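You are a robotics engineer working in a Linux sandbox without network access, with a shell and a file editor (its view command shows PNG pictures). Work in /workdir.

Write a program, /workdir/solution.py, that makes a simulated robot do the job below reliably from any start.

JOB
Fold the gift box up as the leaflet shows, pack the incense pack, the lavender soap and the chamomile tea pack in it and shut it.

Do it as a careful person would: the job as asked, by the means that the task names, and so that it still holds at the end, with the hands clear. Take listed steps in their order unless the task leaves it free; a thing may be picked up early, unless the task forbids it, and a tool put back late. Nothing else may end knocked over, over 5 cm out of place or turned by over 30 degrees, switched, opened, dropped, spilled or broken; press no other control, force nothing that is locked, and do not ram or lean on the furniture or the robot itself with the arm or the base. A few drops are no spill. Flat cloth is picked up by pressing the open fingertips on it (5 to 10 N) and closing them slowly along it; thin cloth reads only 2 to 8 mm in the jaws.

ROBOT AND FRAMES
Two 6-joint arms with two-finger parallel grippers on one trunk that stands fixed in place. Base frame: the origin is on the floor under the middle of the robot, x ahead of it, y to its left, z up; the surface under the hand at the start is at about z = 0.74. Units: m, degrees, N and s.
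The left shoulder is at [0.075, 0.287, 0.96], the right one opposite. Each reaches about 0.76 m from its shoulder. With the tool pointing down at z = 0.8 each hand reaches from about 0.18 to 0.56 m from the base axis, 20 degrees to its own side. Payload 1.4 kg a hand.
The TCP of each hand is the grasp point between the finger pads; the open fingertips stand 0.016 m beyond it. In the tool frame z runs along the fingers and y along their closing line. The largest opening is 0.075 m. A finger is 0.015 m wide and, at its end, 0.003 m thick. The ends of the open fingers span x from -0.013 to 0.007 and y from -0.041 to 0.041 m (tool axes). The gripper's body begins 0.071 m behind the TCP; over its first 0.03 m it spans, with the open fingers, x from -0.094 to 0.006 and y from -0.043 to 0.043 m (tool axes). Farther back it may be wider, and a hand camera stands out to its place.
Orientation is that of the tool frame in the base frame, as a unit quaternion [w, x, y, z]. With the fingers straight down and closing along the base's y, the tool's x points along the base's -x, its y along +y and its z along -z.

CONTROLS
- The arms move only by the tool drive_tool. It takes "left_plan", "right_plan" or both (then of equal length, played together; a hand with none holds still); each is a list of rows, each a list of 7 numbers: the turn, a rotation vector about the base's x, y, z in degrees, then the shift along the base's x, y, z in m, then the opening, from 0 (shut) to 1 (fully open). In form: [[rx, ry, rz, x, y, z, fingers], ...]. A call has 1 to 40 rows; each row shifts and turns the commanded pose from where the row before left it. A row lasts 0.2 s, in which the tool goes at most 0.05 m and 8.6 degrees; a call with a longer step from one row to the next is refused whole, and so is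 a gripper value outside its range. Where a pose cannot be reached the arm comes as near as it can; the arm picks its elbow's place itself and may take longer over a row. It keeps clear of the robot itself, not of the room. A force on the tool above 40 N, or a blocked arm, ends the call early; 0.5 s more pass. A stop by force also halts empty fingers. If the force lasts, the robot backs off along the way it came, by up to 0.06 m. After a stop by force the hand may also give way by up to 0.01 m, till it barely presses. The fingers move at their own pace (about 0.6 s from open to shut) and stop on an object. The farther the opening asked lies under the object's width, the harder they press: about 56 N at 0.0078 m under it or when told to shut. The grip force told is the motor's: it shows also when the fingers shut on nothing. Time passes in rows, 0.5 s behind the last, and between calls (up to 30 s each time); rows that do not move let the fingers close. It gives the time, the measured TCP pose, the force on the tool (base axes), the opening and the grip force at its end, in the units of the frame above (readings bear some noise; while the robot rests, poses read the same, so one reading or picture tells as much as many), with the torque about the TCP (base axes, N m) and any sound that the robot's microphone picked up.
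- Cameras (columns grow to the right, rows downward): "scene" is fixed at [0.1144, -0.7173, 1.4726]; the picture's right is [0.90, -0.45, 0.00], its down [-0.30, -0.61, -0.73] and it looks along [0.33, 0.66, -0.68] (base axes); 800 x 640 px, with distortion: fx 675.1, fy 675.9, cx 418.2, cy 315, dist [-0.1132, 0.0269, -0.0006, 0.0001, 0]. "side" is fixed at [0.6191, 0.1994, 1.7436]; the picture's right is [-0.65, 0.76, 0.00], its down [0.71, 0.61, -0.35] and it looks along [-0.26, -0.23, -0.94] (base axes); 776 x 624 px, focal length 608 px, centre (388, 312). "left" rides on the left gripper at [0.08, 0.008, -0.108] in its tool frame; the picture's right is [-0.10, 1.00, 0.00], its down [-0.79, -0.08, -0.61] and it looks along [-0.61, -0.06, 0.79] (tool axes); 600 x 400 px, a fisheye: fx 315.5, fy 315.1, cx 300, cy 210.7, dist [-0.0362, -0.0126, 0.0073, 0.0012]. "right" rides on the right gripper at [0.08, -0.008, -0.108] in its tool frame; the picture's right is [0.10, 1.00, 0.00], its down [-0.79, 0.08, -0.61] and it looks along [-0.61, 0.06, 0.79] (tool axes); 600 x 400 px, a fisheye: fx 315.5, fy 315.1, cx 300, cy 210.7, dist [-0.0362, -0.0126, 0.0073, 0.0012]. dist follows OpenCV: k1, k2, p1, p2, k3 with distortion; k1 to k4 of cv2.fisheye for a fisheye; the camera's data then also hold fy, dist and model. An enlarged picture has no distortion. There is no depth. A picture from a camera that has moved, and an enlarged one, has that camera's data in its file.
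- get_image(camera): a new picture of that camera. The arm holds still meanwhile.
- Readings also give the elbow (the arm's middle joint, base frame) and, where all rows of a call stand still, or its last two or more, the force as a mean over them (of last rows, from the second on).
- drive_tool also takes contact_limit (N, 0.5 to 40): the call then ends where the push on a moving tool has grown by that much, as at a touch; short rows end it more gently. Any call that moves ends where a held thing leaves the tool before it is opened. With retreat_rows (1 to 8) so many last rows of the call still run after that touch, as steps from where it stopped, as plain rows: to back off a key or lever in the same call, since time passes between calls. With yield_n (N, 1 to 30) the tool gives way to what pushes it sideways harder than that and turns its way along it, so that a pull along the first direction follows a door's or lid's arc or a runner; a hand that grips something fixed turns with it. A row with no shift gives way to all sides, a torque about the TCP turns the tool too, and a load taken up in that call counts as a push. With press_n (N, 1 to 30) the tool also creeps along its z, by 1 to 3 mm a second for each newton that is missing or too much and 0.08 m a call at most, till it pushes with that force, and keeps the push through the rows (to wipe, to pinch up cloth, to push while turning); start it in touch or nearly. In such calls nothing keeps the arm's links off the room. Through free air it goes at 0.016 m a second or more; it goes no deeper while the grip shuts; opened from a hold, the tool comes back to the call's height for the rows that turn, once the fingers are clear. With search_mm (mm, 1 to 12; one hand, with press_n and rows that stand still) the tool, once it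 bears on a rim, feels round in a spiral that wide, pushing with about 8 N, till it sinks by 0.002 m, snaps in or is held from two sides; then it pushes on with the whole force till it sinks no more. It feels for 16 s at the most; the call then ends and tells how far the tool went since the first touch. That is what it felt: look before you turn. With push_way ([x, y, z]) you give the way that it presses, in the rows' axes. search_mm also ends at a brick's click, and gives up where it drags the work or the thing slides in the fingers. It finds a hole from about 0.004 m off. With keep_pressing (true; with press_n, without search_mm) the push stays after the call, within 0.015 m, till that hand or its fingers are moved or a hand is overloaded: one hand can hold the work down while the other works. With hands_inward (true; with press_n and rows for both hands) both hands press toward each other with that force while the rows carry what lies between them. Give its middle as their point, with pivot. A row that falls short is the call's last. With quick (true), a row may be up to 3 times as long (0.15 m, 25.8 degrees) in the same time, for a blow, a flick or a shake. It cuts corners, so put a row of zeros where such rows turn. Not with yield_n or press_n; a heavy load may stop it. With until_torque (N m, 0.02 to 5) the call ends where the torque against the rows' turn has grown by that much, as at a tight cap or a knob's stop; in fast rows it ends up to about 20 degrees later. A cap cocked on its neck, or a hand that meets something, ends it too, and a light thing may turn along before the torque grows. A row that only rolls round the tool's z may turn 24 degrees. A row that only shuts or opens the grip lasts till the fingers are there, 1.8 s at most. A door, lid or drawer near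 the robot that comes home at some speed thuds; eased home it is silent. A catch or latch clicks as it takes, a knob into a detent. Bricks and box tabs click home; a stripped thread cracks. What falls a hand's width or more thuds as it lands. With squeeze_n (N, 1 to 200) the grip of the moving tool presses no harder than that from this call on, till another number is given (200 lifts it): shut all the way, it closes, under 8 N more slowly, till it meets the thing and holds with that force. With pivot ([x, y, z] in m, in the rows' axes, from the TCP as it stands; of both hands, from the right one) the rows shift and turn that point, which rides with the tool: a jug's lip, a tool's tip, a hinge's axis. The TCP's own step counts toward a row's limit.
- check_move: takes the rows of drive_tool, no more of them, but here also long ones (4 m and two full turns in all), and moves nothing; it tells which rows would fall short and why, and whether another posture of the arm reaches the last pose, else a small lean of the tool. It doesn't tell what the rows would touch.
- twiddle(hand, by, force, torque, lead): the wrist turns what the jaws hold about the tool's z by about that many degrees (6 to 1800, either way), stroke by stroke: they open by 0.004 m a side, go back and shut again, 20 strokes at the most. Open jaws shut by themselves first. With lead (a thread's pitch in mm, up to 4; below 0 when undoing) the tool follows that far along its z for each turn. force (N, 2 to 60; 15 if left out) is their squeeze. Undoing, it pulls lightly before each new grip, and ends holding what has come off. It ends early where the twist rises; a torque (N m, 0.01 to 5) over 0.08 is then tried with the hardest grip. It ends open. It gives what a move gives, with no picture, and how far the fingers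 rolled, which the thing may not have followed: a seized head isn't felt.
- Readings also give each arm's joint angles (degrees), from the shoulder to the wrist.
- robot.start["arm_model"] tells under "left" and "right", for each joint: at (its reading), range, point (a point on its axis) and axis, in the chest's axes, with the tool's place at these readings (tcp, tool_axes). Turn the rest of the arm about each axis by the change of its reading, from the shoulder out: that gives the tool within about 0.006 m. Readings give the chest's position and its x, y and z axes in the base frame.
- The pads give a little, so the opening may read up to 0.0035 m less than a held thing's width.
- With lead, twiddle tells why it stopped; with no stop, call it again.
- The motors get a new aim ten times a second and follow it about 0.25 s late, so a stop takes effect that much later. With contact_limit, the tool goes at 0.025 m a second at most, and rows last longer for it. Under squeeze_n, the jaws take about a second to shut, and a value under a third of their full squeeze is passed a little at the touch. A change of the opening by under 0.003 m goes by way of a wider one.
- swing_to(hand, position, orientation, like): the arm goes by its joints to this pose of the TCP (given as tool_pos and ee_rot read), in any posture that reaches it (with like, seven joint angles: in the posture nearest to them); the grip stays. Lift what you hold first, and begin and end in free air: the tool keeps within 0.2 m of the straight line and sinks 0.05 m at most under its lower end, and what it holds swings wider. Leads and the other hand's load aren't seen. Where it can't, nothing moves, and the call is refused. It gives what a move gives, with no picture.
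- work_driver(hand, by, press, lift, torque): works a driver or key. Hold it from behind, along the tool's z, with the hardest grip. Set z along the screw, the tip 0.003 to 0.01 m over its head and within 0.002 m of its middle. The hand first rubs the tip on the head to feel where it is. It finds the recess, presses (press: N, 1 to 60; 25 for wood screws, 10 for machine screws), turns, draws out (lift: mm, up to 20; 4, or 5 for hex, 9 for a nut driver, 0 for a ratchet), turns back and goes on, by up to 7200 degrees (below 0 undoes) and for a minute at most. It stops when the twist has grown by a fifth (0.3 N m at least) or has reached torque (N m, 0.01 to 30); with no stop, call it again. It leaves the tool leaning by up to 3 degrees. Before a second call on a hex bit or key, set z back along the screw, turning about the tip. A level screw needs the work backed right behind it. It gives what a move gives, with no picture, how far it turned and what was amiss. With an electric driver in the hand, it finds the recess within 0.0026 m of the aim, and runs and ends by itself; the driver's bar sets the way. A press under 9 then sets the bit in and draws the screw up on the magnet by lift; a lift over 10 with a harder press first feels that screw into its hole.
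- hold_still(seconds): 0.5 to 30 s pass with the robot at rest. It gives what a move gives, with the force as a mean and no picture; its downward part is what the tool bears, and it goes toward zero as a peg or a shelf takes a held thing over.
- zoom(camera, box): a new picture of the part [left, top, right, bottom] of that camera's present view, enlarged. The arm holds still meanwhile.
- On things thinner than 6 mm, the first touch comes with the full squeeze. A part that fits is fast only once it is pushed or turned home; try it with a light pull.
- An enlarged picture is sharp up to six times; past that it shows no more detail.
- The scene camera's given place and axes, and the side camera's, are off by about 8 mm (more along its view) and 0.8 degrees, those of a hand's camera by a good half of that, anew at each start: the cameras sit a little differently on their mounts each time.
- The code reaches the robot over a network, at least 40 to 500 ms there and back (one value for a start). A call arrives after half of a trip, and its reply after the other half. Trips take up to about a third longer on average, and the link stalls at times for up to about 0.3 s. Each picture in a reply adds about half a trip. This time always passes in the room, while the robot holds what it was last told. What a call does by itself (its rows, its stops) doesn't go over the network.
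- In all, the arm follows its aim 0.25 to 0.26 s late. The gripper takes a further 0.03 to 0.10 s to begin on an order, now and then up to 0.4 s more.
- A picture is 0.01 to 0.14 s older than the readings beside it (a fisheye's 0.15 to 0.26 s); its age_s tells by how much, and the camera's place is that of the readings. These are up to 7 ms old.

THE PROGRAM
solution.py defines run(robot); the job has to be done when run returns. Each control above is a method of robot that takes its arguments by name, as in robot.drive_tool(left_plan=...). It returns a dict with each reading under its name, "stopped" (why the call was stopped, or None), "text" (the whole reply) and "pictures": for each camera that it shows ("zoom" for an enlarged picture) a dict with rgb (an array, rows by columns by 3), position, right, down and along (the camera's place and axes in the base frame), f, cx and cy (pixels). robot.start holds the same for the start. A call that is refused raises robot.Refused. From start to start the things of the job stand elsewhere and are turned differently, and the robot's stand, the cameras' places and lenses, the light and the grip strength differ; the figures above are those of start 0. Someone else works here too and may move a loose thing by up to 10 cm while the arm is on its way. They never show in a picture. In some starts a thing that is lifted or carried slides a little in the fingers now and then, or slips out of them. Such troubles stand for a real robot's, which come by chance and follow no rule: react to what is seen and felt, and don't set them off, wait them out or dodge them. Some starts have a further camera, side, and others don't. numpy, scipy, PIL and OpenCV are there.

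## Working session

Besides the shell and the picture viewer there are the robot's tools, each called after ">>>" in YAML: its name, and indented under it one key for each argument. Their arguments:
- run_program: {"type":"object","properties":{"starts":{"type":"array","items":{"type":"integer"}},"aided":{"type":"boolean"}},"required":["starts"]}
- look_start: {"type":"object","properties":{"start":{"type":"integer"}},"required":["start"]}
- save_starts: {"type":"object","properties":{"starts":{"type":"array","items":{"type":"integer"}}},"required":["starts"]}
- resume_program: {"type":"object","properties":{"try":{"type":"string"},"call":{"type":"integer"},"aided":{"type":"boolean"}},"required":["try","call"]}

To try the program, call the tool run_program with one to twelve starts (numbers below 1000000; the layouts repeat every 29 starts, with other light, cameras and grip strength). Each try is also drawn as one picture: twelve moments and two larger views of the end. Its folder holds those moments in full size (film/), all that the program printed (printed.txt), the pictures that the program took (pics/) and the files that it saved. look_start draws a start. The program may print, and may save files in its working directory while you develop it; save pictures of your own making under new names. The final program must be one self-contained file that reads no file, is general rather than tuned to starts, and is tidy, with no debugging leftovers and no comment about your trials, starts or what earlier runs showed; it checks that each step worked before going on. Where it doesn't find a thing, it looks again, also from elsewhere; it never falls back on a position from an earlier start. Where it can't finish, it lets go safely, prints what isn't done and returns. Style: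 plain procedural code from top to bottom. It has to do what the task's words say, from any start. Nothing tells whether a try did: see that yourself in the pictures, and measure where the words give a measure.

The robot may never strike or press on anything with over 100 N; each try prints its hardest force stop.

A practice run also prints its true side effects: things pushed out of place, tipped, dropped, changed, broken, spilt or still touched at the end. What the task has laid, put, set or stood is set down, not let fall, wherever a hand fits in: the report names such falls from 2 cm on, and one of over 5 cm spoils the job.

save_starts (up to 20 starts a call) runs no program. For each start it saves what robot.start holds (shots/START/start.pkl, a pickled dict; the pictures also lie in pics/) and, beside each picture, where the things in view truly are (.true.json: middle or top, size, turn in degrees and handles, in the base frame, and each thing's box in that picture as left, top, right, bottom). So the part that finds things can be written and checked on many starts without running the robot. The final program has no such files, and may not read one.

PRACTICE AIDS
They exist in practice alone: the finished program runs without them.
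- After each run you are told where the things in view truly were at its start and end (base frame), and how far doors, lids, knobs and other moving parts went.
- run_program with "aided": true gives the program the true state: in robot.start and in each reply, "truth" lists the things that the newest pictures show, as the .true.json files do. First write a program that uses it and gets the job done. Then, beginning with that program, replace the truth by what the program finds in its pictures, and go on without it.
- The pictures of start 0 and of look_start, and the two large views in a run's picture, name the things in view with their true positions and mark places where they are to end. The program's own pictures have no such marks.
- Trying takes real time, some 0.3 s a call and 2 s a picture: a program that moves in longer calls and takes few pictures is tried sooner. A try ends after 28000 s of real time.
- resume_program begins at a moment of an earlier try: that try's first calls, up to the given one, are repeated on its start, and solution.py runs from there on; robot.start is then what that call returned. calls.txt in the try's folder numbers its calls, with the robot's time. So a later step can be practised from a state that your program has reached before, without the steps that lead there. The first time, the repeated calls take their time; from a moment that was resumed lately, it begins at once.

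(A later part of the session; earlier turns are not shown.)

```bash
cd /workdir; cat fin/5_items.py fin/6_run.py fin/dev.py; cat w/x_park.py w/x_sides.py
```

```text
# ---------------------------------------------------------------- the things to pack

# In the box frame: X, Y and the direction of the long side; and the corners of the room that each thing may take up,
# clear of the wings, the flap and the things that follow it.
PLACES = {'incense pack': (0, 52, 0), 'lavender soap': (38, -15, 90), 'chamomile tea pack': (-36, -15, 90)}
ROOM = {'incense pack': ((-81, 28), (81, 81)), 'lavender soap': ((2, -67), (81, 76)), 'chamomile tea pack': ((-81, -67), (81, 76))}
LEAFLET_X = 560
WORK_AREA = np.float32(both_halves([(70, -280), (165, -160), (165, 290), (110, 350)]))
WORK_PLACES = (*SIDE_PLACES.values(), EAR_PLACE, (388, -118, 7), PACKING_PLACE)
OPEN = {**{named(kind, s): 90 for kind in ('side', 'ear', 'rear', 'wing') for s in (1, -1)}, **ROLLED, 'back': 24, 'lid': 16, 'flap': 73}
OPEN_BOX = np.vstack(panel_rims(OPEN)) @ turn(PACKING_PLACE[2] * Z).T + [*PACKING_PLACE[:2], TABLE]


def find_items(views):
    link.views = views
    for name in ITEMS:
        fits = [fit for view in views if (fit := spot_item(view, name))]
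        items[name] = max(fits, key=lambda fit: fit.quality, default=None)
        dev_item('survey', name)  #D


def look_at_item(hand, name):
    items[name] = spot_item(picture(hand), name, give=1.5)
    dev_item('near', name)  #D
    check(items[name], 'it is not where it was seen')


def best_grasp(name, hands=SIDE, card=None):
    """The plainest grasp across the thing that an arm reaches past the box, or past these points of `card`: its
    awkwardness, the hand and the pose (base frame). With none, the awkwardness is infinite."""
    item, width = items[name], ITEMS[name][1]
    card = np.vstack(panel_rims(box.angles)) @ box.axes.T + box.origin if card is None else card
    grip, floor = (width + 20, CARD) if inside_box(name) else (75, 0)
    grasps = [(np.inf, None, None)]
    for hand, flip, skew, pitch, lean in product(hands, (0, 180), (0, 15, -15, 28, -28), (-15, -25, -35, -45, -5), (0, 10, -10)):
        pose = tip_at([*item.centre[:2], TABLE + floor + 4.5 + 0.6 * abs(lean)], aim(item.yaw + flip + skew, pitch, lean), grip)
        if at_ease(hand, pose):
            centres, radii = hand_balls(pose)
            clash = max(0, (radii[:, None] + 32 - norm(centres[:, None] - card)).max())
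            far = norm(pose.p - shoulder(hand)) / 1000
            grasps.append((abs(skew) / 10 + abs(lean) / 5 + abs(pitch + 15) / 40 + clash / 4 + far / 2, hand, pose))
    return min(grasps, key=lambda grasp: grasp[0])


def shoving_way(name, hand):
    """The first and last pose (base frame) of shut fingers that push the thing toward the middle of the arm's reach."""
    item = items[name]
    way = unit((shoulder(hand) + 400 * X - item.centre) * [1, 1, 0])
    half = np.array(ITEMS[name]) / 2
    depth = (half / (abs(way @ turn(item.yaw * Z)) + 1e-6)).min()
    ways = []
    for gap, yaw, pitch, lean in product((20, 10, 0), range(0, 360, 15), (-10, -25, -45), (0, 20, -20, 35, -35, 50, -50)):
        start = tip_at([*(item.centre - (depth + gap) * way)[:2], TABLE + 6], aim(yaw, pitch, lean))
        end = shifted(start, (gap + 60) * way)
        if start.R[2, 2] < -0.6 and at_ease(hand, start) and at_ease(hand, end):
            ways.append((abs(lean) - pitch - 30 * abs(start.R[:, 1] @ way) - 3 * gap, start, end))
    check(ways, 'no hand reaches it')
    return min(ways, key=lambda way: way[0])[1:]


def shove(name):
    hand = min(SIDE, key=lambda hand: norm(items[name].centre - shoulder(hand)))
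    travel(hand, to_box(shifted(shoving_way(name, hand)[0], 45 * Z)))
    look_at_item(hand, name)
    start, end = map(to_box, shoving_way(name, hand))
    travel(hand, shifted(start, 45 * Z))
    settle(hand, shifted(start, 30 * Z), 3, rounds=2)
    nudge(hand, -30 * Z, speed=8)
    nudge(hand, end.p - start.p, speed=10)
    dev_state('shoved', hand)  #D
    go(hand, shifted(end, 45 * Z), linger=2)
    look_at_item(hand, name)


def lower(hand, pose, height):
    """Brings the hand down on this pose (box frame) from that height, and tells how far short of it the hand has
    stopped. Friction holds the arm back, so the command sinks on for as long as the hand follows it."""
    settle(hand, shifted(pose, height * Z), 1.5, rounds=2)
    check(arms[hand].read.grip > 15, 'it slipped out of the fingers')
    nudge(hand, -height * Z, speed=9)
    short, stalls = (measured(hand).p - pose.p)[2], 0
    while short > 2.5 and stalls < (2 if short > 6 else 1):
        step = min(short, sink(hand, pose.p, 4))
        nudge(hand, -step * Z, speed=5)
        gain = short - (measured(hand).p - pose.p)[2]
        short -= gain
        stalls += gain < 0.35 * step
        dev_state('  further', hand)  #D
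    dev_state('lowered', hand)  #D
    return short


def pick_up(name):
    """Gives the hand and the pose (base frame) in which it has gripped the thing."""
    for _ in range(3):
        if not best_grasp(name)[1]:
            shove(name)
    _, hand, pose = best_grasp(name)
    check(hand, 'no hand reaches it')
    travel(hand, to_box(within_reach(hand, shifted(pose, 100 * Z))))
    for _ in range(5):
        before = pose
        look_at_item(hand, name)
        pose = best_grasp(name, [hand])[2]
        check(pose, 'this hand does not reach it')
        low = arms[hand].read.p[2] < pose.p[2] + 60
        if low and norm(pose.p - before.p) < 12 and norm(turn_of(pose.R @ before.R.T)) < 17:
            break
        if norm(turn_of(pose.R @ before.R.T)) > 90:
            travel(hand, to_box(shifted(pose, 45 * Z)))
        go(hand, to_box(shifted(pose, 45 * Z)), spin=8)
    check(lower(hand, to_box(pose), 32) < 11, 'a finger landed on something')
    check(-5 < jaws(hand, 0, 20) - ITEMS[name][1] < 22, 'the fingers missed it')
    return hand, shifted(pose, (to_base(measured(hand)).p - pose.p) * Z)


def holds(hand, name):
    return arms[hand].command.grip == 0 and arms[hand].read.grip > ITEMS[name][1] - 12


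def put_down(hand, pose, leeway=16):
    """Lowers the held thing to this pose (box frame), lets go of it and draws the fingers up."""
    check(lower(hand, shifted(pose, -Z), 56) < leeway, 'it has come down on something')
    jaws(hand, min(arms[hand].read.grip + 10, 75))
    nudge(hand, 70 * Z, speed=20)


def in_the_way(name, centre, yaw):
    """How deep the thing would lie in the room that the blank and the hands need."""
    rim = cuboid(ITEMS[name], centre, yaw)
    here = np.array([*box.origin[:2], heading(box.axes[:, 0])])
    depths = []
    for x, y, turned in (*np.linspace(here, WORK_PLACES[0], 3), *WORK_PLACES):
        points = (rim - [x, y, 0]) @ turn(turned * Z)
        depths += [cv2.pointPolygonTest(WORK_AREA, tuple(point[:2]), True) for point in points[:len(rim) // 2]]
    return max(0, *depths)


def parking_place(name, hand, grasp):
    """A place on free cloth, out of the way and easy to reach, and the pose (base frame) that sets the thing down there."""
    places = []
    for x, y in product(range(280, 620, 30), range(310, 560, 30)):
        centre = np.array([x, y * SIDE[hand], TABLE + 10])
        yaw = heading(shoulder(hand) - centre)
        twist = turn((yaw - heading(np.cross(grasp.R[:, 1], -Z))) * Z)
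        pose = Pose(centre * [1, 1, 0] + twist @ ((grasp.p - items[name].centre) * [1, 1, 0]) + grasp.p[2] * Z, twist @ grasp.R, 75)
        if not at_ease(hand, pose) or not at_ease(hand, tip_at(centre, aim(yaw, -25), 75)):
            continue
        ground = cuboid(np.add(ITEMS[name], (70, 50, 0)) * [1, 1, 0], centre - 10 * Z, yaw)
        uvs = [pixels(view, ground)[None] for view in link.views]
        cloth = sum(sample(view.colours['cloth'] + view.colours[name], uv) for view, uv in zip(link.views, uvs))
        seen = sum(sample(np.float32(view.hidden == 0), uv) for view, uv in zip(link.views, uvs))
        crowding = sum(max(0, 130 - norm(other.centre - centre)) for other in items.values() if other and other is not items[name])
        cost = norm(centre - items[name].centre) + 30 * in_the_way(name, centre, yaw) + 30 * crowding + 1500 * (cloth <= seen / 2).mean()
        places.append((cost, centre, pose))
    check(places, 'there is no place to put it')
    return min(places, key=lambda place: place[0])[1:]


def put_aside(hand, name, grasp):
    """Sets the held thing down at a parking place, and tells whether it lies there."""
    centre, pose = parking_place(name, hand, grasp)
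    go(hand, *(to_box(shifted(p, 45 * Z, 0)) for p in (grasp, pose)), speed=20, spin=6)
    put_down(hand, to_box(shifted(pose, 0, 0)))
    look_at_item(hand, name)
    return norm(items[name].centre - centre) < 30


def park(name):
    """Puts a thing aside if it lies where the box is to be folded, or where no hand can grip it squarely."""
    check(items[name], 'it is not to be seen')
    parked = False
    for _ in range(3):
        if best_grasp(name, card=OPEN_BOX)[0] < 1 and (parked or in_the_way(name, items[name].centre, items[name].yaw) < 8):
            return
        hand, grasp = pick_up(name)
        parked = put_aside(hand, name, grasp)
        travel(hand, rest_pose(hand))


def inside_box(name):
    return (abs((items[name].centre - box.origin) @ box.axes)[:2] < (90, 85)).all()


def lies_well(name):
    rim = ((cuboid(ITEMS[name], items[name].centre, items[name].yaw) - box.origin) @ box.axes)[:, :2]
    return (rim > ROOM[name][0]).all() and (rim < ROOM[name][1]).all()


def placed(name, grasp):
    """The two poses (box frame) in which a hand that has this grasp (base frame) sets the thing down at its place."""
    x, y, direction = PLACES[name]
    start = to_box(grasp)
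    height = tip_of(start)[2] + (0 if inside_box(name) else CARD)
    return [tip_at([x, y, height], turn((yaw - heading(np.cross(start.R[:, 1], -Z))) * Z) @ start.R) for yaw in (direction, direction + 180)]


def headroom(pose, load, width, card):
    """How far a hand and the points of its load (tool frame) must be lifted from this pose to pass well over the card."""
    centres, radii = hand_balls(pose._replace(grip=width))
    offsets = card - np.vstack([centres, pose.p + load @ pose.R.T])[:, None]
    cap = (np.r_[radii, np.zeros(len(load))][:, None] + 30) ** 2 - norm(offsets[..., :2]) ** 2
    return (offsets[..., 2] + np.sqrt(abs(cap)))[cap > 0].max(initial=42)


def way_in(hand, name, grasp):
    """The lowest way (box frame) that takes the held thing past the open lid, or else over it, to above its place.
    None if the arm can follow none, or if the hand leans too far to fit into the box."""
    def twist(pose):
        return (heading(pose.R[:, 0]) - heading(home - pose.p) + 180) % 360 - 180
    start, home = to_box(shifted(grasp, 0, 0)), (shoulder(hand) - box.origin) @ box.axes
    drawn_in = to_box(shifted(grasp, min(0, LEAFLET_X - 40 - grasp.p[0]) * X)).p
    load = (cuboid(ITEMS[name], items[name].centre, items[name].yaw) - grasp.p) @ grasp.R
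    card = np.vstack(panel_rims(box.angles, [points_round(panel[3], 15) for panel in PANELS.values()]))
    ways = [(np.inf, None)]
    for end, lane, early in product(placed(name, grasp), ((), ((165, 280), (145, 110)), ((185, 280), (160, 110))), (1, 0.5, 2)):
        corners = np.array([start.p, drawn_in, *([x, min(y, drawn_in[1]), drawn_in[2]] for x, y in lane), end.p])
        points = np.vstack([*(np.linspace(a, b, int(norm(b - a) / 20) + 1, endpoint=False) for a, b in zip(corners, corners[1:])), end.p])
        twists = np.interp(np.linspace(0, 1, len(points)) ** early, (0, 1), (twist(start), twist(end)))
        poses = [Pose(p, turn((heading(home - p) + t - heading(start.R[:, 0])) * Z) @ start.R, 0) for p, t in zip(points, twists)]
        lifts = maximum_filter1d([headroom(pose, load, ITEMS[name][1], card) for pose in poses], 3)
        way = [shifted(pose, lift * Z) for pose, lift in zip(poses, lifts)]
        if start.R[2, 2] < -0.88 and all(at_ease(hand, to_base(pose), 10) for pose in way):
            ways.append((lifts.sum() + abs(twists).mean() + abs(twists[-1]), way))
    return min(ways, key=lambda way: way[0])[1]


def carry_in(hand, name, grasp, way):
    """Carries the thing along this way and sets it down on the box's floor. If that fails, it is put back."""
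    end = min(placed(name, grasp), key=lambda pose: norm(turn_of(pose.R @ way[-1].R.T)))
    way_back = [to_base(pose) for pose in way[::-1]]
    link.note('way', hand, [round(tip_of(p)[2]) for p in way], _v(way[len(way) // 2].p), round(heading(end.R[:, 0])))  #D
    go(hand, *way, speed=22, spin=8)
    try:
        check(holds(hand, name), 'it slipped out of the fingers')
        look(hand, slack=ANYWHERE, moved=True)
        check(at_packing_place(45), 'the box has been moved')
        go(hand, shifted(end, 60 * Z))
        look(hand, slack=(6, 3), moved=True)
        put_down(hand, end, leeway=9)
    except Mishap:
        if holds(hand, name):
            go(hand, *map(to_box, way_back), speed=22, spin=8)
            put_down(hand, to_box(shifted(grasp, 0, 0)))
        raise


def pack(name):
    check(items[name], 'it is not to be seen')
    inside = inside_box(name)
    if not at_packing_place(30):
        set_box_down()
    if inside:
        travel('left', tip_at([0, -10, 110], aim(120), 75))
        look('left', slack=ANYWHERE, moved=True)
        look_at_item('left', name)
        travel('left', rest_pose('left'))
        if lies_well(name):
            return
    for _ in range(3):
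        hand, grasp = pick_up(name)
        way = way_in(hand, name, grasp)
        if way:
            break
        put_aside(hand, name, grasp)
    check(way, 'the arm finds no way to carry it into the box')
    carry_in(hand, name, grasp, way)
    jaws(hand, 75)
    look(hand, slack=(6, 3))
    look_at_item(hand, name)
    travel(hand, rest_pose(hand))
    check(lies_well(name), 'it does not lie well in the box')


# ---------------------------------------------------------------- the job

def start_afresh(step):
    """After a mishap: hands off, and a new look at the whole table."""
    let_go()
    if step is not find_blank:
        views = survey()
        find_box(views, [heading(box.axes[:, 0])], 30, LID_STATES if step is shut_lid else ({},))
        if step in (park, pack):
            find_items(views)
        if step is not shut_lid:
            look_over_wall()
            travel('right', rest_pose('right'))


def carry_out(title, step, *arguments):
    """Tries a step a few times, and tells whether it worked."""
    for link.attempt in range(6):
        try:
            link.note('==', title, link.attempt)  #D
            if link.attempt:
                start_afresh(step)
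            step(*arguments)
            return True
        except Mishap as mishap:
            print(f'{title}: {mishap}')
            link.note('!!', mishap)  #D
    return False


def run(robot):
    link.robot, link.reply, link.clicks = robot, robot.start, 0
    take_stock(1)
    place_box(0, 0, 0)
    box.angles = dict.fromkeys(PANELS, 0)
    steps = [('find the blank', find_blank),
             *((f'clear the {name} out of the way', park, name) for name in ITEMS),
             ('fold the far side up', fold_side, 1),
             ('fold the near side up', fold_side, -1),
             ('fold the ears in', fold_ears),
             ('fold and lock the front wall', fold_front_wall),
             ('raise the back wall', raise_back_wall),
             ('fold the near wing', fold_wing, -1),
             ('fold the far wing', fold_wing, 1),
             ('fold the flap', fold_flap),
             ('set the box down for packing', set_box_down),
             *((f'pack the {name}', pack, name) for name in ITEMS),
             ('shut the lid', shut_lid)]
    for number, step in enumerate(steps):
        if not carry_out(*step):
            print('Not done:', '; '.join(title for title, *_ in steps[number:]))
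            carry_out('let go', let_go)
            return
    print('The gift box is folded, packed and shut.')


# ---- dev only
import pickle
np.set_printoptions(suppress=True,precision=1,linewidth=200)
SH={'left side':'side-','right side':'side+','left front ear':'ear-','right front ear':'ear+','left back ear':'rear-','right back ear':'rear+','front wall':'front','wall top':'top','inner wall':'inner','back wall':'back','lid':'lid','left lid wing':'wing-','right lid wing':'wing+','lid flap':'flap'}
D=SimpleNamespace(log=[],true={},shown={},things={},views=[],n=0)
def _note(*a): D.log.append(f"{link.reply.get('time_s',0):.0f} "+' '.join(map(str,a)))
link.note=_note
def _v(v): return ','.join(str(int(round(x))) for x in v)
def _truth(r):
    for t in r.get('truth',[]):
        if 'now' in t and t['name'][9:] in SH:
            n=SH[t['name'][9:]]; D.true[n if link.mirror>0 else n.translate({43:45,45:43})]=t['now']
        elif 'yaw' in t: D.things[t['name']]=t
def _pose(n):
    t=D.things.get(n)
    if t: return np.array(t['centre'])*1000*[1,link.mirror,1],(t['yaw'] if link.mirror>0 else 180-t['yaw'])
def dev_box():
    t=_pose('gift box'); return f"est {_v([*box.origin[:2],heading(box.axes[:,0])])}"+(f" true {_v([*t[0][:2],t[1]])}" if t else '')
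def dev_called(r):
    _truth(r); D.n+=1
    if r.get('stopped'): _note('STOP',r['stopped'][:75])
    for l in r['text'].split('\n'):
        if not l.startswith(('stops so far','time_s','left_','right_','chest','left joints','right joints','stopped','picture','scene','taken','left:','right:')) and l.strip(): _note('>>',l[:5]+l[l.find('('):][:110] if 'reach' in l else l[:100])
def _changes():
    ch={k:v for k,v in D.true.items() if abs(v-D.shown.get(k,0))>1.5}; D.shown.update(ch); return ' '.join(f'{k}{v:.0f}' for k,v in ch.items())
def dev_state(tag,h):
    a=arms[h]; F=box.axes.T@reflection()@link.reply[real(h)+'_force']
    _note(tag,h[0],f"w{a.read.grip:.1f} tip {_v(tip_of(measured(h)))} e {_v(measured(h).p-commanded(h).p)} F {_v(F)} |",_changes())
def dev_view(h,v): D.views.append(dict(h=h,t=link.reply.get('time_s',0),view={k:(np.clip(x,0,255).astype(np.uint8) if k=='rgb' else x) for k,x in vars(v).items() if k not in('colours','evidence','hidden')},mount=arms[h].mount,width=arms[h].read.grip,origin=box.origin,axes=box.axes,angles=dict(box.angles),true=dict(D.true),read=tuple(arms[h].read),pose=_pose('gift box'),q=link.reply[real(h)+'_joint angles'],mirror=link.mirror))
def dev_fit(h,f,free,slack,guesses):
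    D.views[-1].update(fit={**vars(f),'angles':dict(f.angles)},free=free,slack=slack,guesses=guesses); R=f.axes@arms[h].mount[1].T; m=measured(h)
    _note(f"look#{len(D.views)-1} {h[0]} n{f.count} b{f.bare:.2f} d {_v(f.eye-R@arms[h].mount[0]-m.p)} t {_v(turn_of(R@m.R.T))} lag {_v(getattr(D,'lag',[0]))}",*[f"{n}{f.angles[n]:.0f}({D.true.get(n,0):.0f})" for n in free or {}],dev_box())
def dev_item(tag,n):
    i=items[n]; t=_pose(n)
    _note(f'item#{len(D.views)-1}',tag,n[:7],i and f"q{i.quality:.2f} at {_v([*i.centre,i.yaw])} inbox {_v(box.axes.T@(i.centre-box.origin))}",i and t and f"err {_v([*(i.centre-t[0]),(i.yaw-t[1]+90)%180-90])}")
_run=run
def run(robot):
    link.mirror=1; link.reply=robot.start; _truth(robot.start)
    try: _run(robot)
    finally:
        _note('END',D.n,'calls',{k:round(v) for k,v in D.true.items()}); open('log.txt','w').write('\n'.join(D.log)+'\n'); pickle.dump(D.views,open('views.pkl','wb'))

_co=carry_out
def carry_out(title,*a):
    if title.startswith('fold the far side'): return False
    return _co(title,*a)

_co=carry_out
def carry_out(title,*a):
    if title.startswith('fold the ears'): return False
    return _co(title,*a)
_sa=start_afresh
def start_afresh(step):
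    if link.attempt>1: raise Mishap('enough')
    _sa(step)
```

```bash
cd /workdir; cat tools/ed.py; cat tools/V; ls runs | tail -30; cat /tmp/o1.py
```

```text
def sub(f,*pairs):
    p='/workdir/fin/'+f; s=open(p).read()
    for a,b in zip(pairs[::2],pairs[1::2]):
        if '…' in a:
            x,y=a.split('…'); assert s.count(x)==1,(s.count(x),x); i=s.index(x); j=s.index(y,i+len(x))+len(y); s=s[:i]+b+s[j:]
        else:
            assert s.count(a)==1,(s.count(a),a); s=s.replace(a,b)
    open(p,'w').write(s)
#!/usr/bin/env python3
# tools/V RUN idx... : overlay sheet of logged views -> v/a.jpg
exec(open('/workdir/tools/off.py').read())
ims=[]
for a in sys.argv[1:]:
    if '_' in a: L=load(a)
    else: ims.append(overlay(L[int(a)]))
sheet(ims,2 if len(ims)<5 else 3)
076_start151
076_start152
076_start153
076_start154
076_start155
076_start156
076_start157
076_start158
076_start159
076_start162
077_start162
077_start191
077_start220
077_start46
077_start75
078_start20
078_start21
078_start22
078_start23
078_start24
078_start25
078_start26
078_start27
078_start28
078_start300
078_start303
078_start307
079_start20
079_start21
079_start28
exec(open('/workdir/tools/off.py').read())
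from PIL import Image
P='/workdir/runs/078_start28/pics/'
def cam(n):
    c=json.load(open(P+n+'.json')); c['rgb']=np.array(Image.open(P+n+'.png').convert('RGB')); return c
L=load('079_start28'); d=L[41]; mount=d['mount']; print(mount[0], d['origin'], heading(d['axes'][:,0]), {k:round(v) for k,v in d['angles'].items() if v})
Rr=d['read'][1]; Rv=d['view']['axes']@mount[1].T; E=Rv@Rr.T; dp=d['view']['tool']-d['read'][0]; print('error',dp,turn_of(E),'read',d['read'][0])
m0=L[0]['mount']
c0=cam('003_left'); cast=colour_cast(cv2.GaussianBlur(c0['rgb'].astype(np.float32),(0,0),.7))
ims=[overlay(d)]
for n in ('250_left','332_left','389_left','445_left','514_left','570_left'):
    c=cam(n); A=Rotation.from_matrix(np.array([c['right'],c['down'],c['along']]).T).as_matrix(); R=A@m0[1].T; p=np.array(c['position'])*1000-R@m0[0]
    v=mkview(c,p+dp,E@R,mount,44,cast)
    out=[]
    for o,y in (((396,-86),0),((395,-76),-1),((385,-92),-4)):
        f=fit_box(v,[(np.array([*o,TABLE],float),turn(y*Z))],[d['angles']],{'side+':2,'side-':6},(10,4)); out.append(f)
        B=turn(y*Z); Rt=f.axes@mount[1].T
        print(n,p,o,f.count,round(f.bare,2),round(f.score),{k:round(f.angles[k]) for k in('side+','side-')},'d',f.eye-Rt@mount[0]-B.T@(p+dp-[*o,TABLE]),'t',turn_of(Rt@(B.T@E@R).T))
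    if len(ims)<6: ims.append(overlay({'fit':vars(out[1])},v))
sheet(ims,3)
```

```bash
cd /workdir; cat runs/078_start21/printed.txt; grep -n -i "body" runs/07*/log.txt | head -20; ls runs/078_start21 runs/078_start21/film | head -40
```

```text
clear the lavender soap out of the way: it is not where it was seen
clear the lavender soap out of the way: it is not where it was seen
clear the lavender soap out of the way: the arm cannot follow its path
The gift box is folded, packed and shut.
runs/071_start46/log.txt:93:400 >> left (row 2: the arm would meet the robot's body; short by 0.004 m and 0.0 degrees)
runs/071_start46/log.txt:94:403 >> left (row 1: the arm would meet the robot's body; short by 0.021 m and 4.0 degrees)
runs/071_start46/log.txt:95:404 >> left (row 1: the arm would meet the robot's body; short by 0.02 m and 4.0 degrees)
runs/071_start46/log.txt:96:405 >> left (row 1: the arm would meet the robot's body; short by 0.021 m and 4.0 degrees)
runs/071_start46/log.txt:100:407 >> left (row 1: the arm would meet the robot's body; short by 0.011 m and 0.0 degrees)
runs/071_start46/log.txt:130:541 >> left (row 8: the arm would meet the robot's body; short by 0.009 m and 0.0 degrees)
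runs/071_start46/log.txt:131:544 >> left (row 1: the arm would meet the robot's body; short by 0.007 m and 1.0 degrees)
runs/071_start46/log.txt:133:546 >> left (row 1: the arm would meet the robot's body; short by 0.012 m and 1.0 degrees)
runs/071_start46/log.txt:134:548 >> left (row 1: the arm would meet the robot's body; short by 0.013 m and 1.0 degrees)
runs/071_start46/log.txt:135:549 >> left (row 1: the arm would meet the robot's body; short by 0.009 m and 0.0 degrees)
runs/071_start46/log.txt:136:550 >> left (row 1: the arm would meet the robot's body; short by 0.02 m and 0.0 degrees)
runs/071_start46/log.txt:137:551 >> left (row 1: the arm would meet the robot's body; short by 0.021 m and 0.0 degrees)
runs/071_start46/log.txt:138:552 >> left (row 1: the arm would meet the robot's body; short by 0.02 m and 0.0 degrees)
runs/071_start46/log.txt:156:640 >> left (row 3: the arm would meet the robot's body; short by 0.004 m and 0.0 degrees)
runs/071_start46/log.txt:164:710 >> left (row 3: the arm would meet the robot's body; short by 0.006 m and 0.0 degrees)
runs/071_start46/log.txt:165:711 >> left (row 1: the arm would meet the robot's body; short by 0.007 m and 0.0 degrees)
runs/074_start94/log.txt:81:304 >> left (row 3: the arm would meet the robot's body; short by 0.012 m and 1.0 degrees)
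runs/074_start94/log.txt:82:305 >> left (row 1: the arm would meet the robot's body; short by 0.02 m and 0.0 degrees)
runs/074_start94/log.txt:83:306 >> left (row 1: the arm would meet the robot's body; short by 0.02 m and 0.0 degrees)
runs/074_start94/log.txt:84:307 >> left (row 1: the arm would meet the robot's body; short by 0.02 m and 0.0 degrees)
runs/078_start21:
calls.txt
film
film.png
pics
printed.txt
solution.py

runs/078_start21/film:
00_0s.png
01_41s.png
02_83s.png
03_129s.png
04_186s.png
05_261s.png
06_407s.png
07_563s.png
08_743s.png
09_869s.png
10_1020s.png
11_1185s.png
```

```bash
cd /workdir; grep -n "soap" runs/079_start21/log.txt | head; sed -n '/clear the lavender/,/fold the far/p' runs/079_start21/log.txt | cut -c1-190 | head -70
```

```text
21:70 == clear the lavender soap out of the way 0
31:95 == clear the lavender soap out of the way 1
41:104 == clear the lavender soap out of the way 2
43:104 == clear the lavender soap out of the way 3
45:104 == clear the lavender soap out of the way 4
47:104 == clear the lavender soap out of the way 5
70 == clear the lavender soap out of the way 0
78 item#18 near lavende q0.23 at 226,135,749,-44 inbox -120,313,9 err 8,-26,-1,-1
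81 item#19 near lavende q0.29 at 227,137,749,138 inbox -118,316,9 err 9,-24,-1,1
85 lowered r w74.3 tip -118,316,10 e 1,-2,2 F -3,-2,0 | 
88 jaws r w46.5 tip -117,317,9 e 1,-1,0 F 0,0,1 | 
88 STOP stopped in row 8 (right hand): the held thing left the tool; the commanded 
90 >> right(row 17: the arm would meet the robot's body; short by 0.014 m and 4.0 degrees)
94 >> right(row 1: the arm would meet the robot's body; short by 0.022 m and 7.0 degrees)
95 >> right(row 1: the arm would meet the robot's body; short by 0.023 m and 7.0 degrees)
95 !! the arm cannot follow its path
95 == clear the lavender soap out of the way 1
97 >> right(row 1: the arm would meet the robot's body; short by 0.012 m and 0.0 degrees)
98 >> right(row 1: the arm would meet the robot's body; short by 0.029 m and 0.0 degrees)
99 >> right(row 1: the arm would meet the robot's body; short by 0.03 m and 0.0 degrees)
100 >> right(row 1: the arm would meet the robot's body; short by 0.03 m and 0.0 degrees)
100 >> right(row 1: the arm would meet the robot's body; short by 0.025 m and 1.0 degrees)
101 >> right(row 1: the arm would meet the robot's body; short by 0.022 m and 6.0 degrees)
102 >> right(row 1: the arm would meet the robot's body; short by 0.022 m and 6.0 degrees)
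103 >> right(row 1: the arm would meet the robot's body; short by 0.021 m and 6.0 degrees)
104 !! the arm cannot follow its path
104 == clear the lavender soap out of the way 2
104 !! enough
104 == clear the lavender soap out of the way 3
104 !! enough
104 == clear the lavender soap out of the way 4
104 !! enough
104 == clear the lavender soap out of the way 5
104 !! enough
104 == let go 0
105 >> right(row 1: the arm would meet the robot's body; short by 0.015 m and 0.0 degrees)
106 >> right(row 1: the arm would meet the robot's body; short by 0.03 m and 0.0 degrees)
107 >> right(row 1: the arm would meet the robot's body; short by 0.019 m and 0.0 degrees)
108 >> right(row 1: the arm would meet the robot's body; short by 0.019 m and 0.0 degrees)
108 >> right(row 1: the arm would meet the robot's body; short by 0.03 m and 1.0 degrees)
109 >> right(row 1: the arm would meet the robot's body; short by 0.023 m and 6.0 degrees)
110 >> right(row 1: the arm would meet the robot's body; short by 0.022 m and 6.0 degrees)
111 >> right(row 1: the arm would meet the robot's body; short by 0.022 m and 6.0 degrees)
112 !! the arm cannot follow its path
112 == let go 1
113 >> right(row 1: the arm would meet the robot's body; short by 0.012 m and 0.0 degrees)
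114 >> right(row 1: the arm would meet the robot's body; short by 0.029 m and 0.0 degrees)
115 >> right(row 1: the arm would meet the robot's body; short by 0.03 m and 0.0 degrees)
116 >> right(row 1: the arm would meet the robot's body; short by 0.02 m and 0.0 degrees)
116 >> right(row 1: the arm would meet the robot's body; short by 0.029 m and 1.0 degrees)
117 >> right(row 1: the arm would meet the robot's body; short by 0.022 m and 6.0 degrees)
118 >> right(row 1: the arm would meet the robot's body; short by 0.023 m and 6.0 degrees)
119 >> right(row 1: the arm would meet the robot's body; short by 0.022 m and 6.0 degrees)
120 !! the arm cannot follow its path
120 == let go 2
120 !! enough
120 == let go 3
120 !! enough
120 == let go 4
120 !! enough
120 == let go 5
120 !! enough
120 END 93 calls {'wing-': 0, 'lid': 0, 'rear-': 0, 'flap': 0, 'ear-': 0, 'back': 0, 'side-': 0, 'front': 0, 'top': 0, 'inner': 0, 'wing+': 0, 'ear+': 0, 'side+': 0, 'rear+': 0}
```

```bash
cd /workdir; sed -n '86,104p;124,140p' runs/071_start46/log.txt | cut -c1-170; echo; sed -n '72,92p' runs/074_start94/log.txt | cut -c1-170; grep -l "robot's body" runs/07[5-9]*/log.txt
```

```text
375 look#40 r n71 b0.01 d 0,0,0 t 0,0,0 est 378,-94,0 true 378,-94,0
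381 down r w42.3 tip -118,-154,1 e -1,0,3 F -2,-1,7 | 
385 look#41 r n70 b0.01 d 0,0,0 t 0,0,0 est 378,-94,0 true 378,-94,0
391 down r w42.3 tip -114,-140,1 e -1,0,2 F -1,-1,6 | 
391 height 0.0
393 jaws r w33.1 tip -116,-140,1 e -2,0,2 F -2,0,6 | 
400 look#42 l n91 b0.02 d 23,31,-4 t 1,1,0 side+84(90) side-46(51) est 378,-94,0 true 371,-91,2
400 >> left (row 2: the arm would meet the robot's body; short by 0.004 m and 0.0 degrees)
403 >> left (row 1: the arm would meet the robot's body; short by 0.021 m and 4.0 degrees)
404 >> left (row 1: the arm would meet the robot's body; short by 0.02 m and 4.0 degrees)
405 >> left (row 1: the arm would meet the robot's body; short by 0.021 m and 4.0 degrees)
406 !! the arm cannot follow its path
406 == fold the near side up 1
407 jaws r w48.6 tip -111,-142,34 e -3,-2,19 F 2,-1,7 | side-28 ear--2 front-3
407 >> left (row 1: the arm would meet the robot's body; short by 0.011 m and 0.0 degrees)
415 >> right(row 2: joint 4 at its end (1 is at the shoulder); short by 0.005 m and 0.0 degrees)
416 >> right(row 1: joint 4 at its end (1 is at the shoulder); short by 0.024 m and 0.0 degrees)
417 >> right(row 1: joint 4 at its end (1 is at the shoulder); short by 0.024 m and 1.0 degrees)
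418 >> right(row 1: joint 4 at its end (1 is at the shoulder); short by 0.023 m and 1.0 degrees)
511 drag [9.6 7.2] 0 [('l', '-93,303,0', 47, '-3,0,-9')]
518   s0 l w0.0 tip -92,303,-3 e 1,0,0 F 0,0,3 | 
519   s1 l w0.0 tip -84,311,-4 e -14,1,-1 F -3,0,3 | 
521   s2 -69,311,0 l w0.0 tip -67,313,-4 e -9,3,0 F -3,1,3 | 
528 look#54 l n107 b0.01 d 9,9,0 t 0,0,0 est 371,-100,-1 true 384,-89,1
536 look#55 l n73 b0.02 d 5,17,-2 t 2,1,-1 side+84(90) side-45(28) est 361,-109,-1 true 384,-89,1
541 >> left (row 8: the arm would meet the robot's body; short by 0.009 m and 0.0 degrees)
544 >> left (row 1: the arm would meet the robot's body; short by 0.007 m and 1.0 degrees)
546 look#56 l n73 b0.02 d 2,-1,0 t 1,-1,0 side+84(90) side-46(28) est 361,-109,-1 true 384,-89,1
546 >> left (row 1: the arm would meet the robot's body; short by 0.012 m and 1.0 degrees)
548 >> left (row 1: the arm would meet the robot's body; short by 0.013 m and 1.0 degrees)
549 >> left (row 1: the arm would meet the robot's body; short by 0.009 m and 0.0 degrees)
550 >> left (row 1: the arm would meet the robot's body; short by 0.02 m and 0.0 degrees)
551 >> left (row 1: the arm would meet the robot's body; short by 0.021 m and 0.0 degrees)
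552 >> left (row 1: the arm would meet the robot's body; short by 0.02 m and 0.0 degrees)
553 !! the arm cannot follow its path
553 == fold the near side up 2

273 look#36 l n67 b0.00 d 2,2,-1 t 1,0,-1 lag -1,-1,3 side--1(0) side+53(52) est 353,-81,15 true 351,-83,16
276 STOP stopped in row 3 (right hand): the held thing left the tool; the commanded 
279 jaws l w2.0 tip 99,42,24 e -8,0,7 F 0,-1,2 | side+63 ear+-7
281 jaws r w41.2 tip 114,-143,19 e -1,1,-1 F 0,-1,0 | ear+-4
286 look#37 l n33 b0.02 d 0,3,0 t 0,0,-2 lag -8,0,7 side+68(63) est 362,-79,15 true 352,-84,16
289 FORCED slip side+ 6 7
298 !! the panel side+ slid out of the fingers
298 == fold the far side up 1
299 jaws l w32.6 tip 86,34,31 e 13,-7,26 F 1,1,5 | side+118 ear+-1
304 >> left (row 3: the arm would meet the robot's body; short by 0.012 m and 1.0 degrees)
305 >> left (row 1: the arm would meet the robot's body; short by 0.02 m and 0.0 degrees)
306 >> left (row 1: the arm would meet the robot's body; short by 0.02 m and 0.0 degrees)
307 >> left (row 1: the arm would meet the robot's body; short by 0.02 m and 0.0 degrees)
329 find_box [785, 788] est 350,-98,14 true 352,-99,16
335 look#42 r n150 b0.00 d -3,4,1 t 0,0,-1 lag 2,2,1 est 350,-98,14 true 352,-99,16
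344 look#43 l n90 b0.01 d 5,6,-1 t 0,0,1 lag -2,7,-12 side+72(74) est 352,-101,15 true 352,-99,16
350 look#44 l n108 b0.00 d 5,5,2 t 0,1,1 lag -4,3,-8 est 352,-101,15 true 352,-99,16
356 look#45 r n159 b0.00 d -9,-5,-1 t 0,0,-1 lag 3,-1,2 est 346,-107,15 true 352,-99,16
356 drag [-0.9 17. ] 0 [('r', '0,-199,0', 90, '0,-3,-9')]
362   s0 r w0.0 tip 1,-197,0 e 1,2,6 F -2,1,5 | side+74
363   s1 r w0.0 tip 4,-186,1 e 4,-15,6 F 3,-4,3 | 
runs/079_start21/log.txt
```

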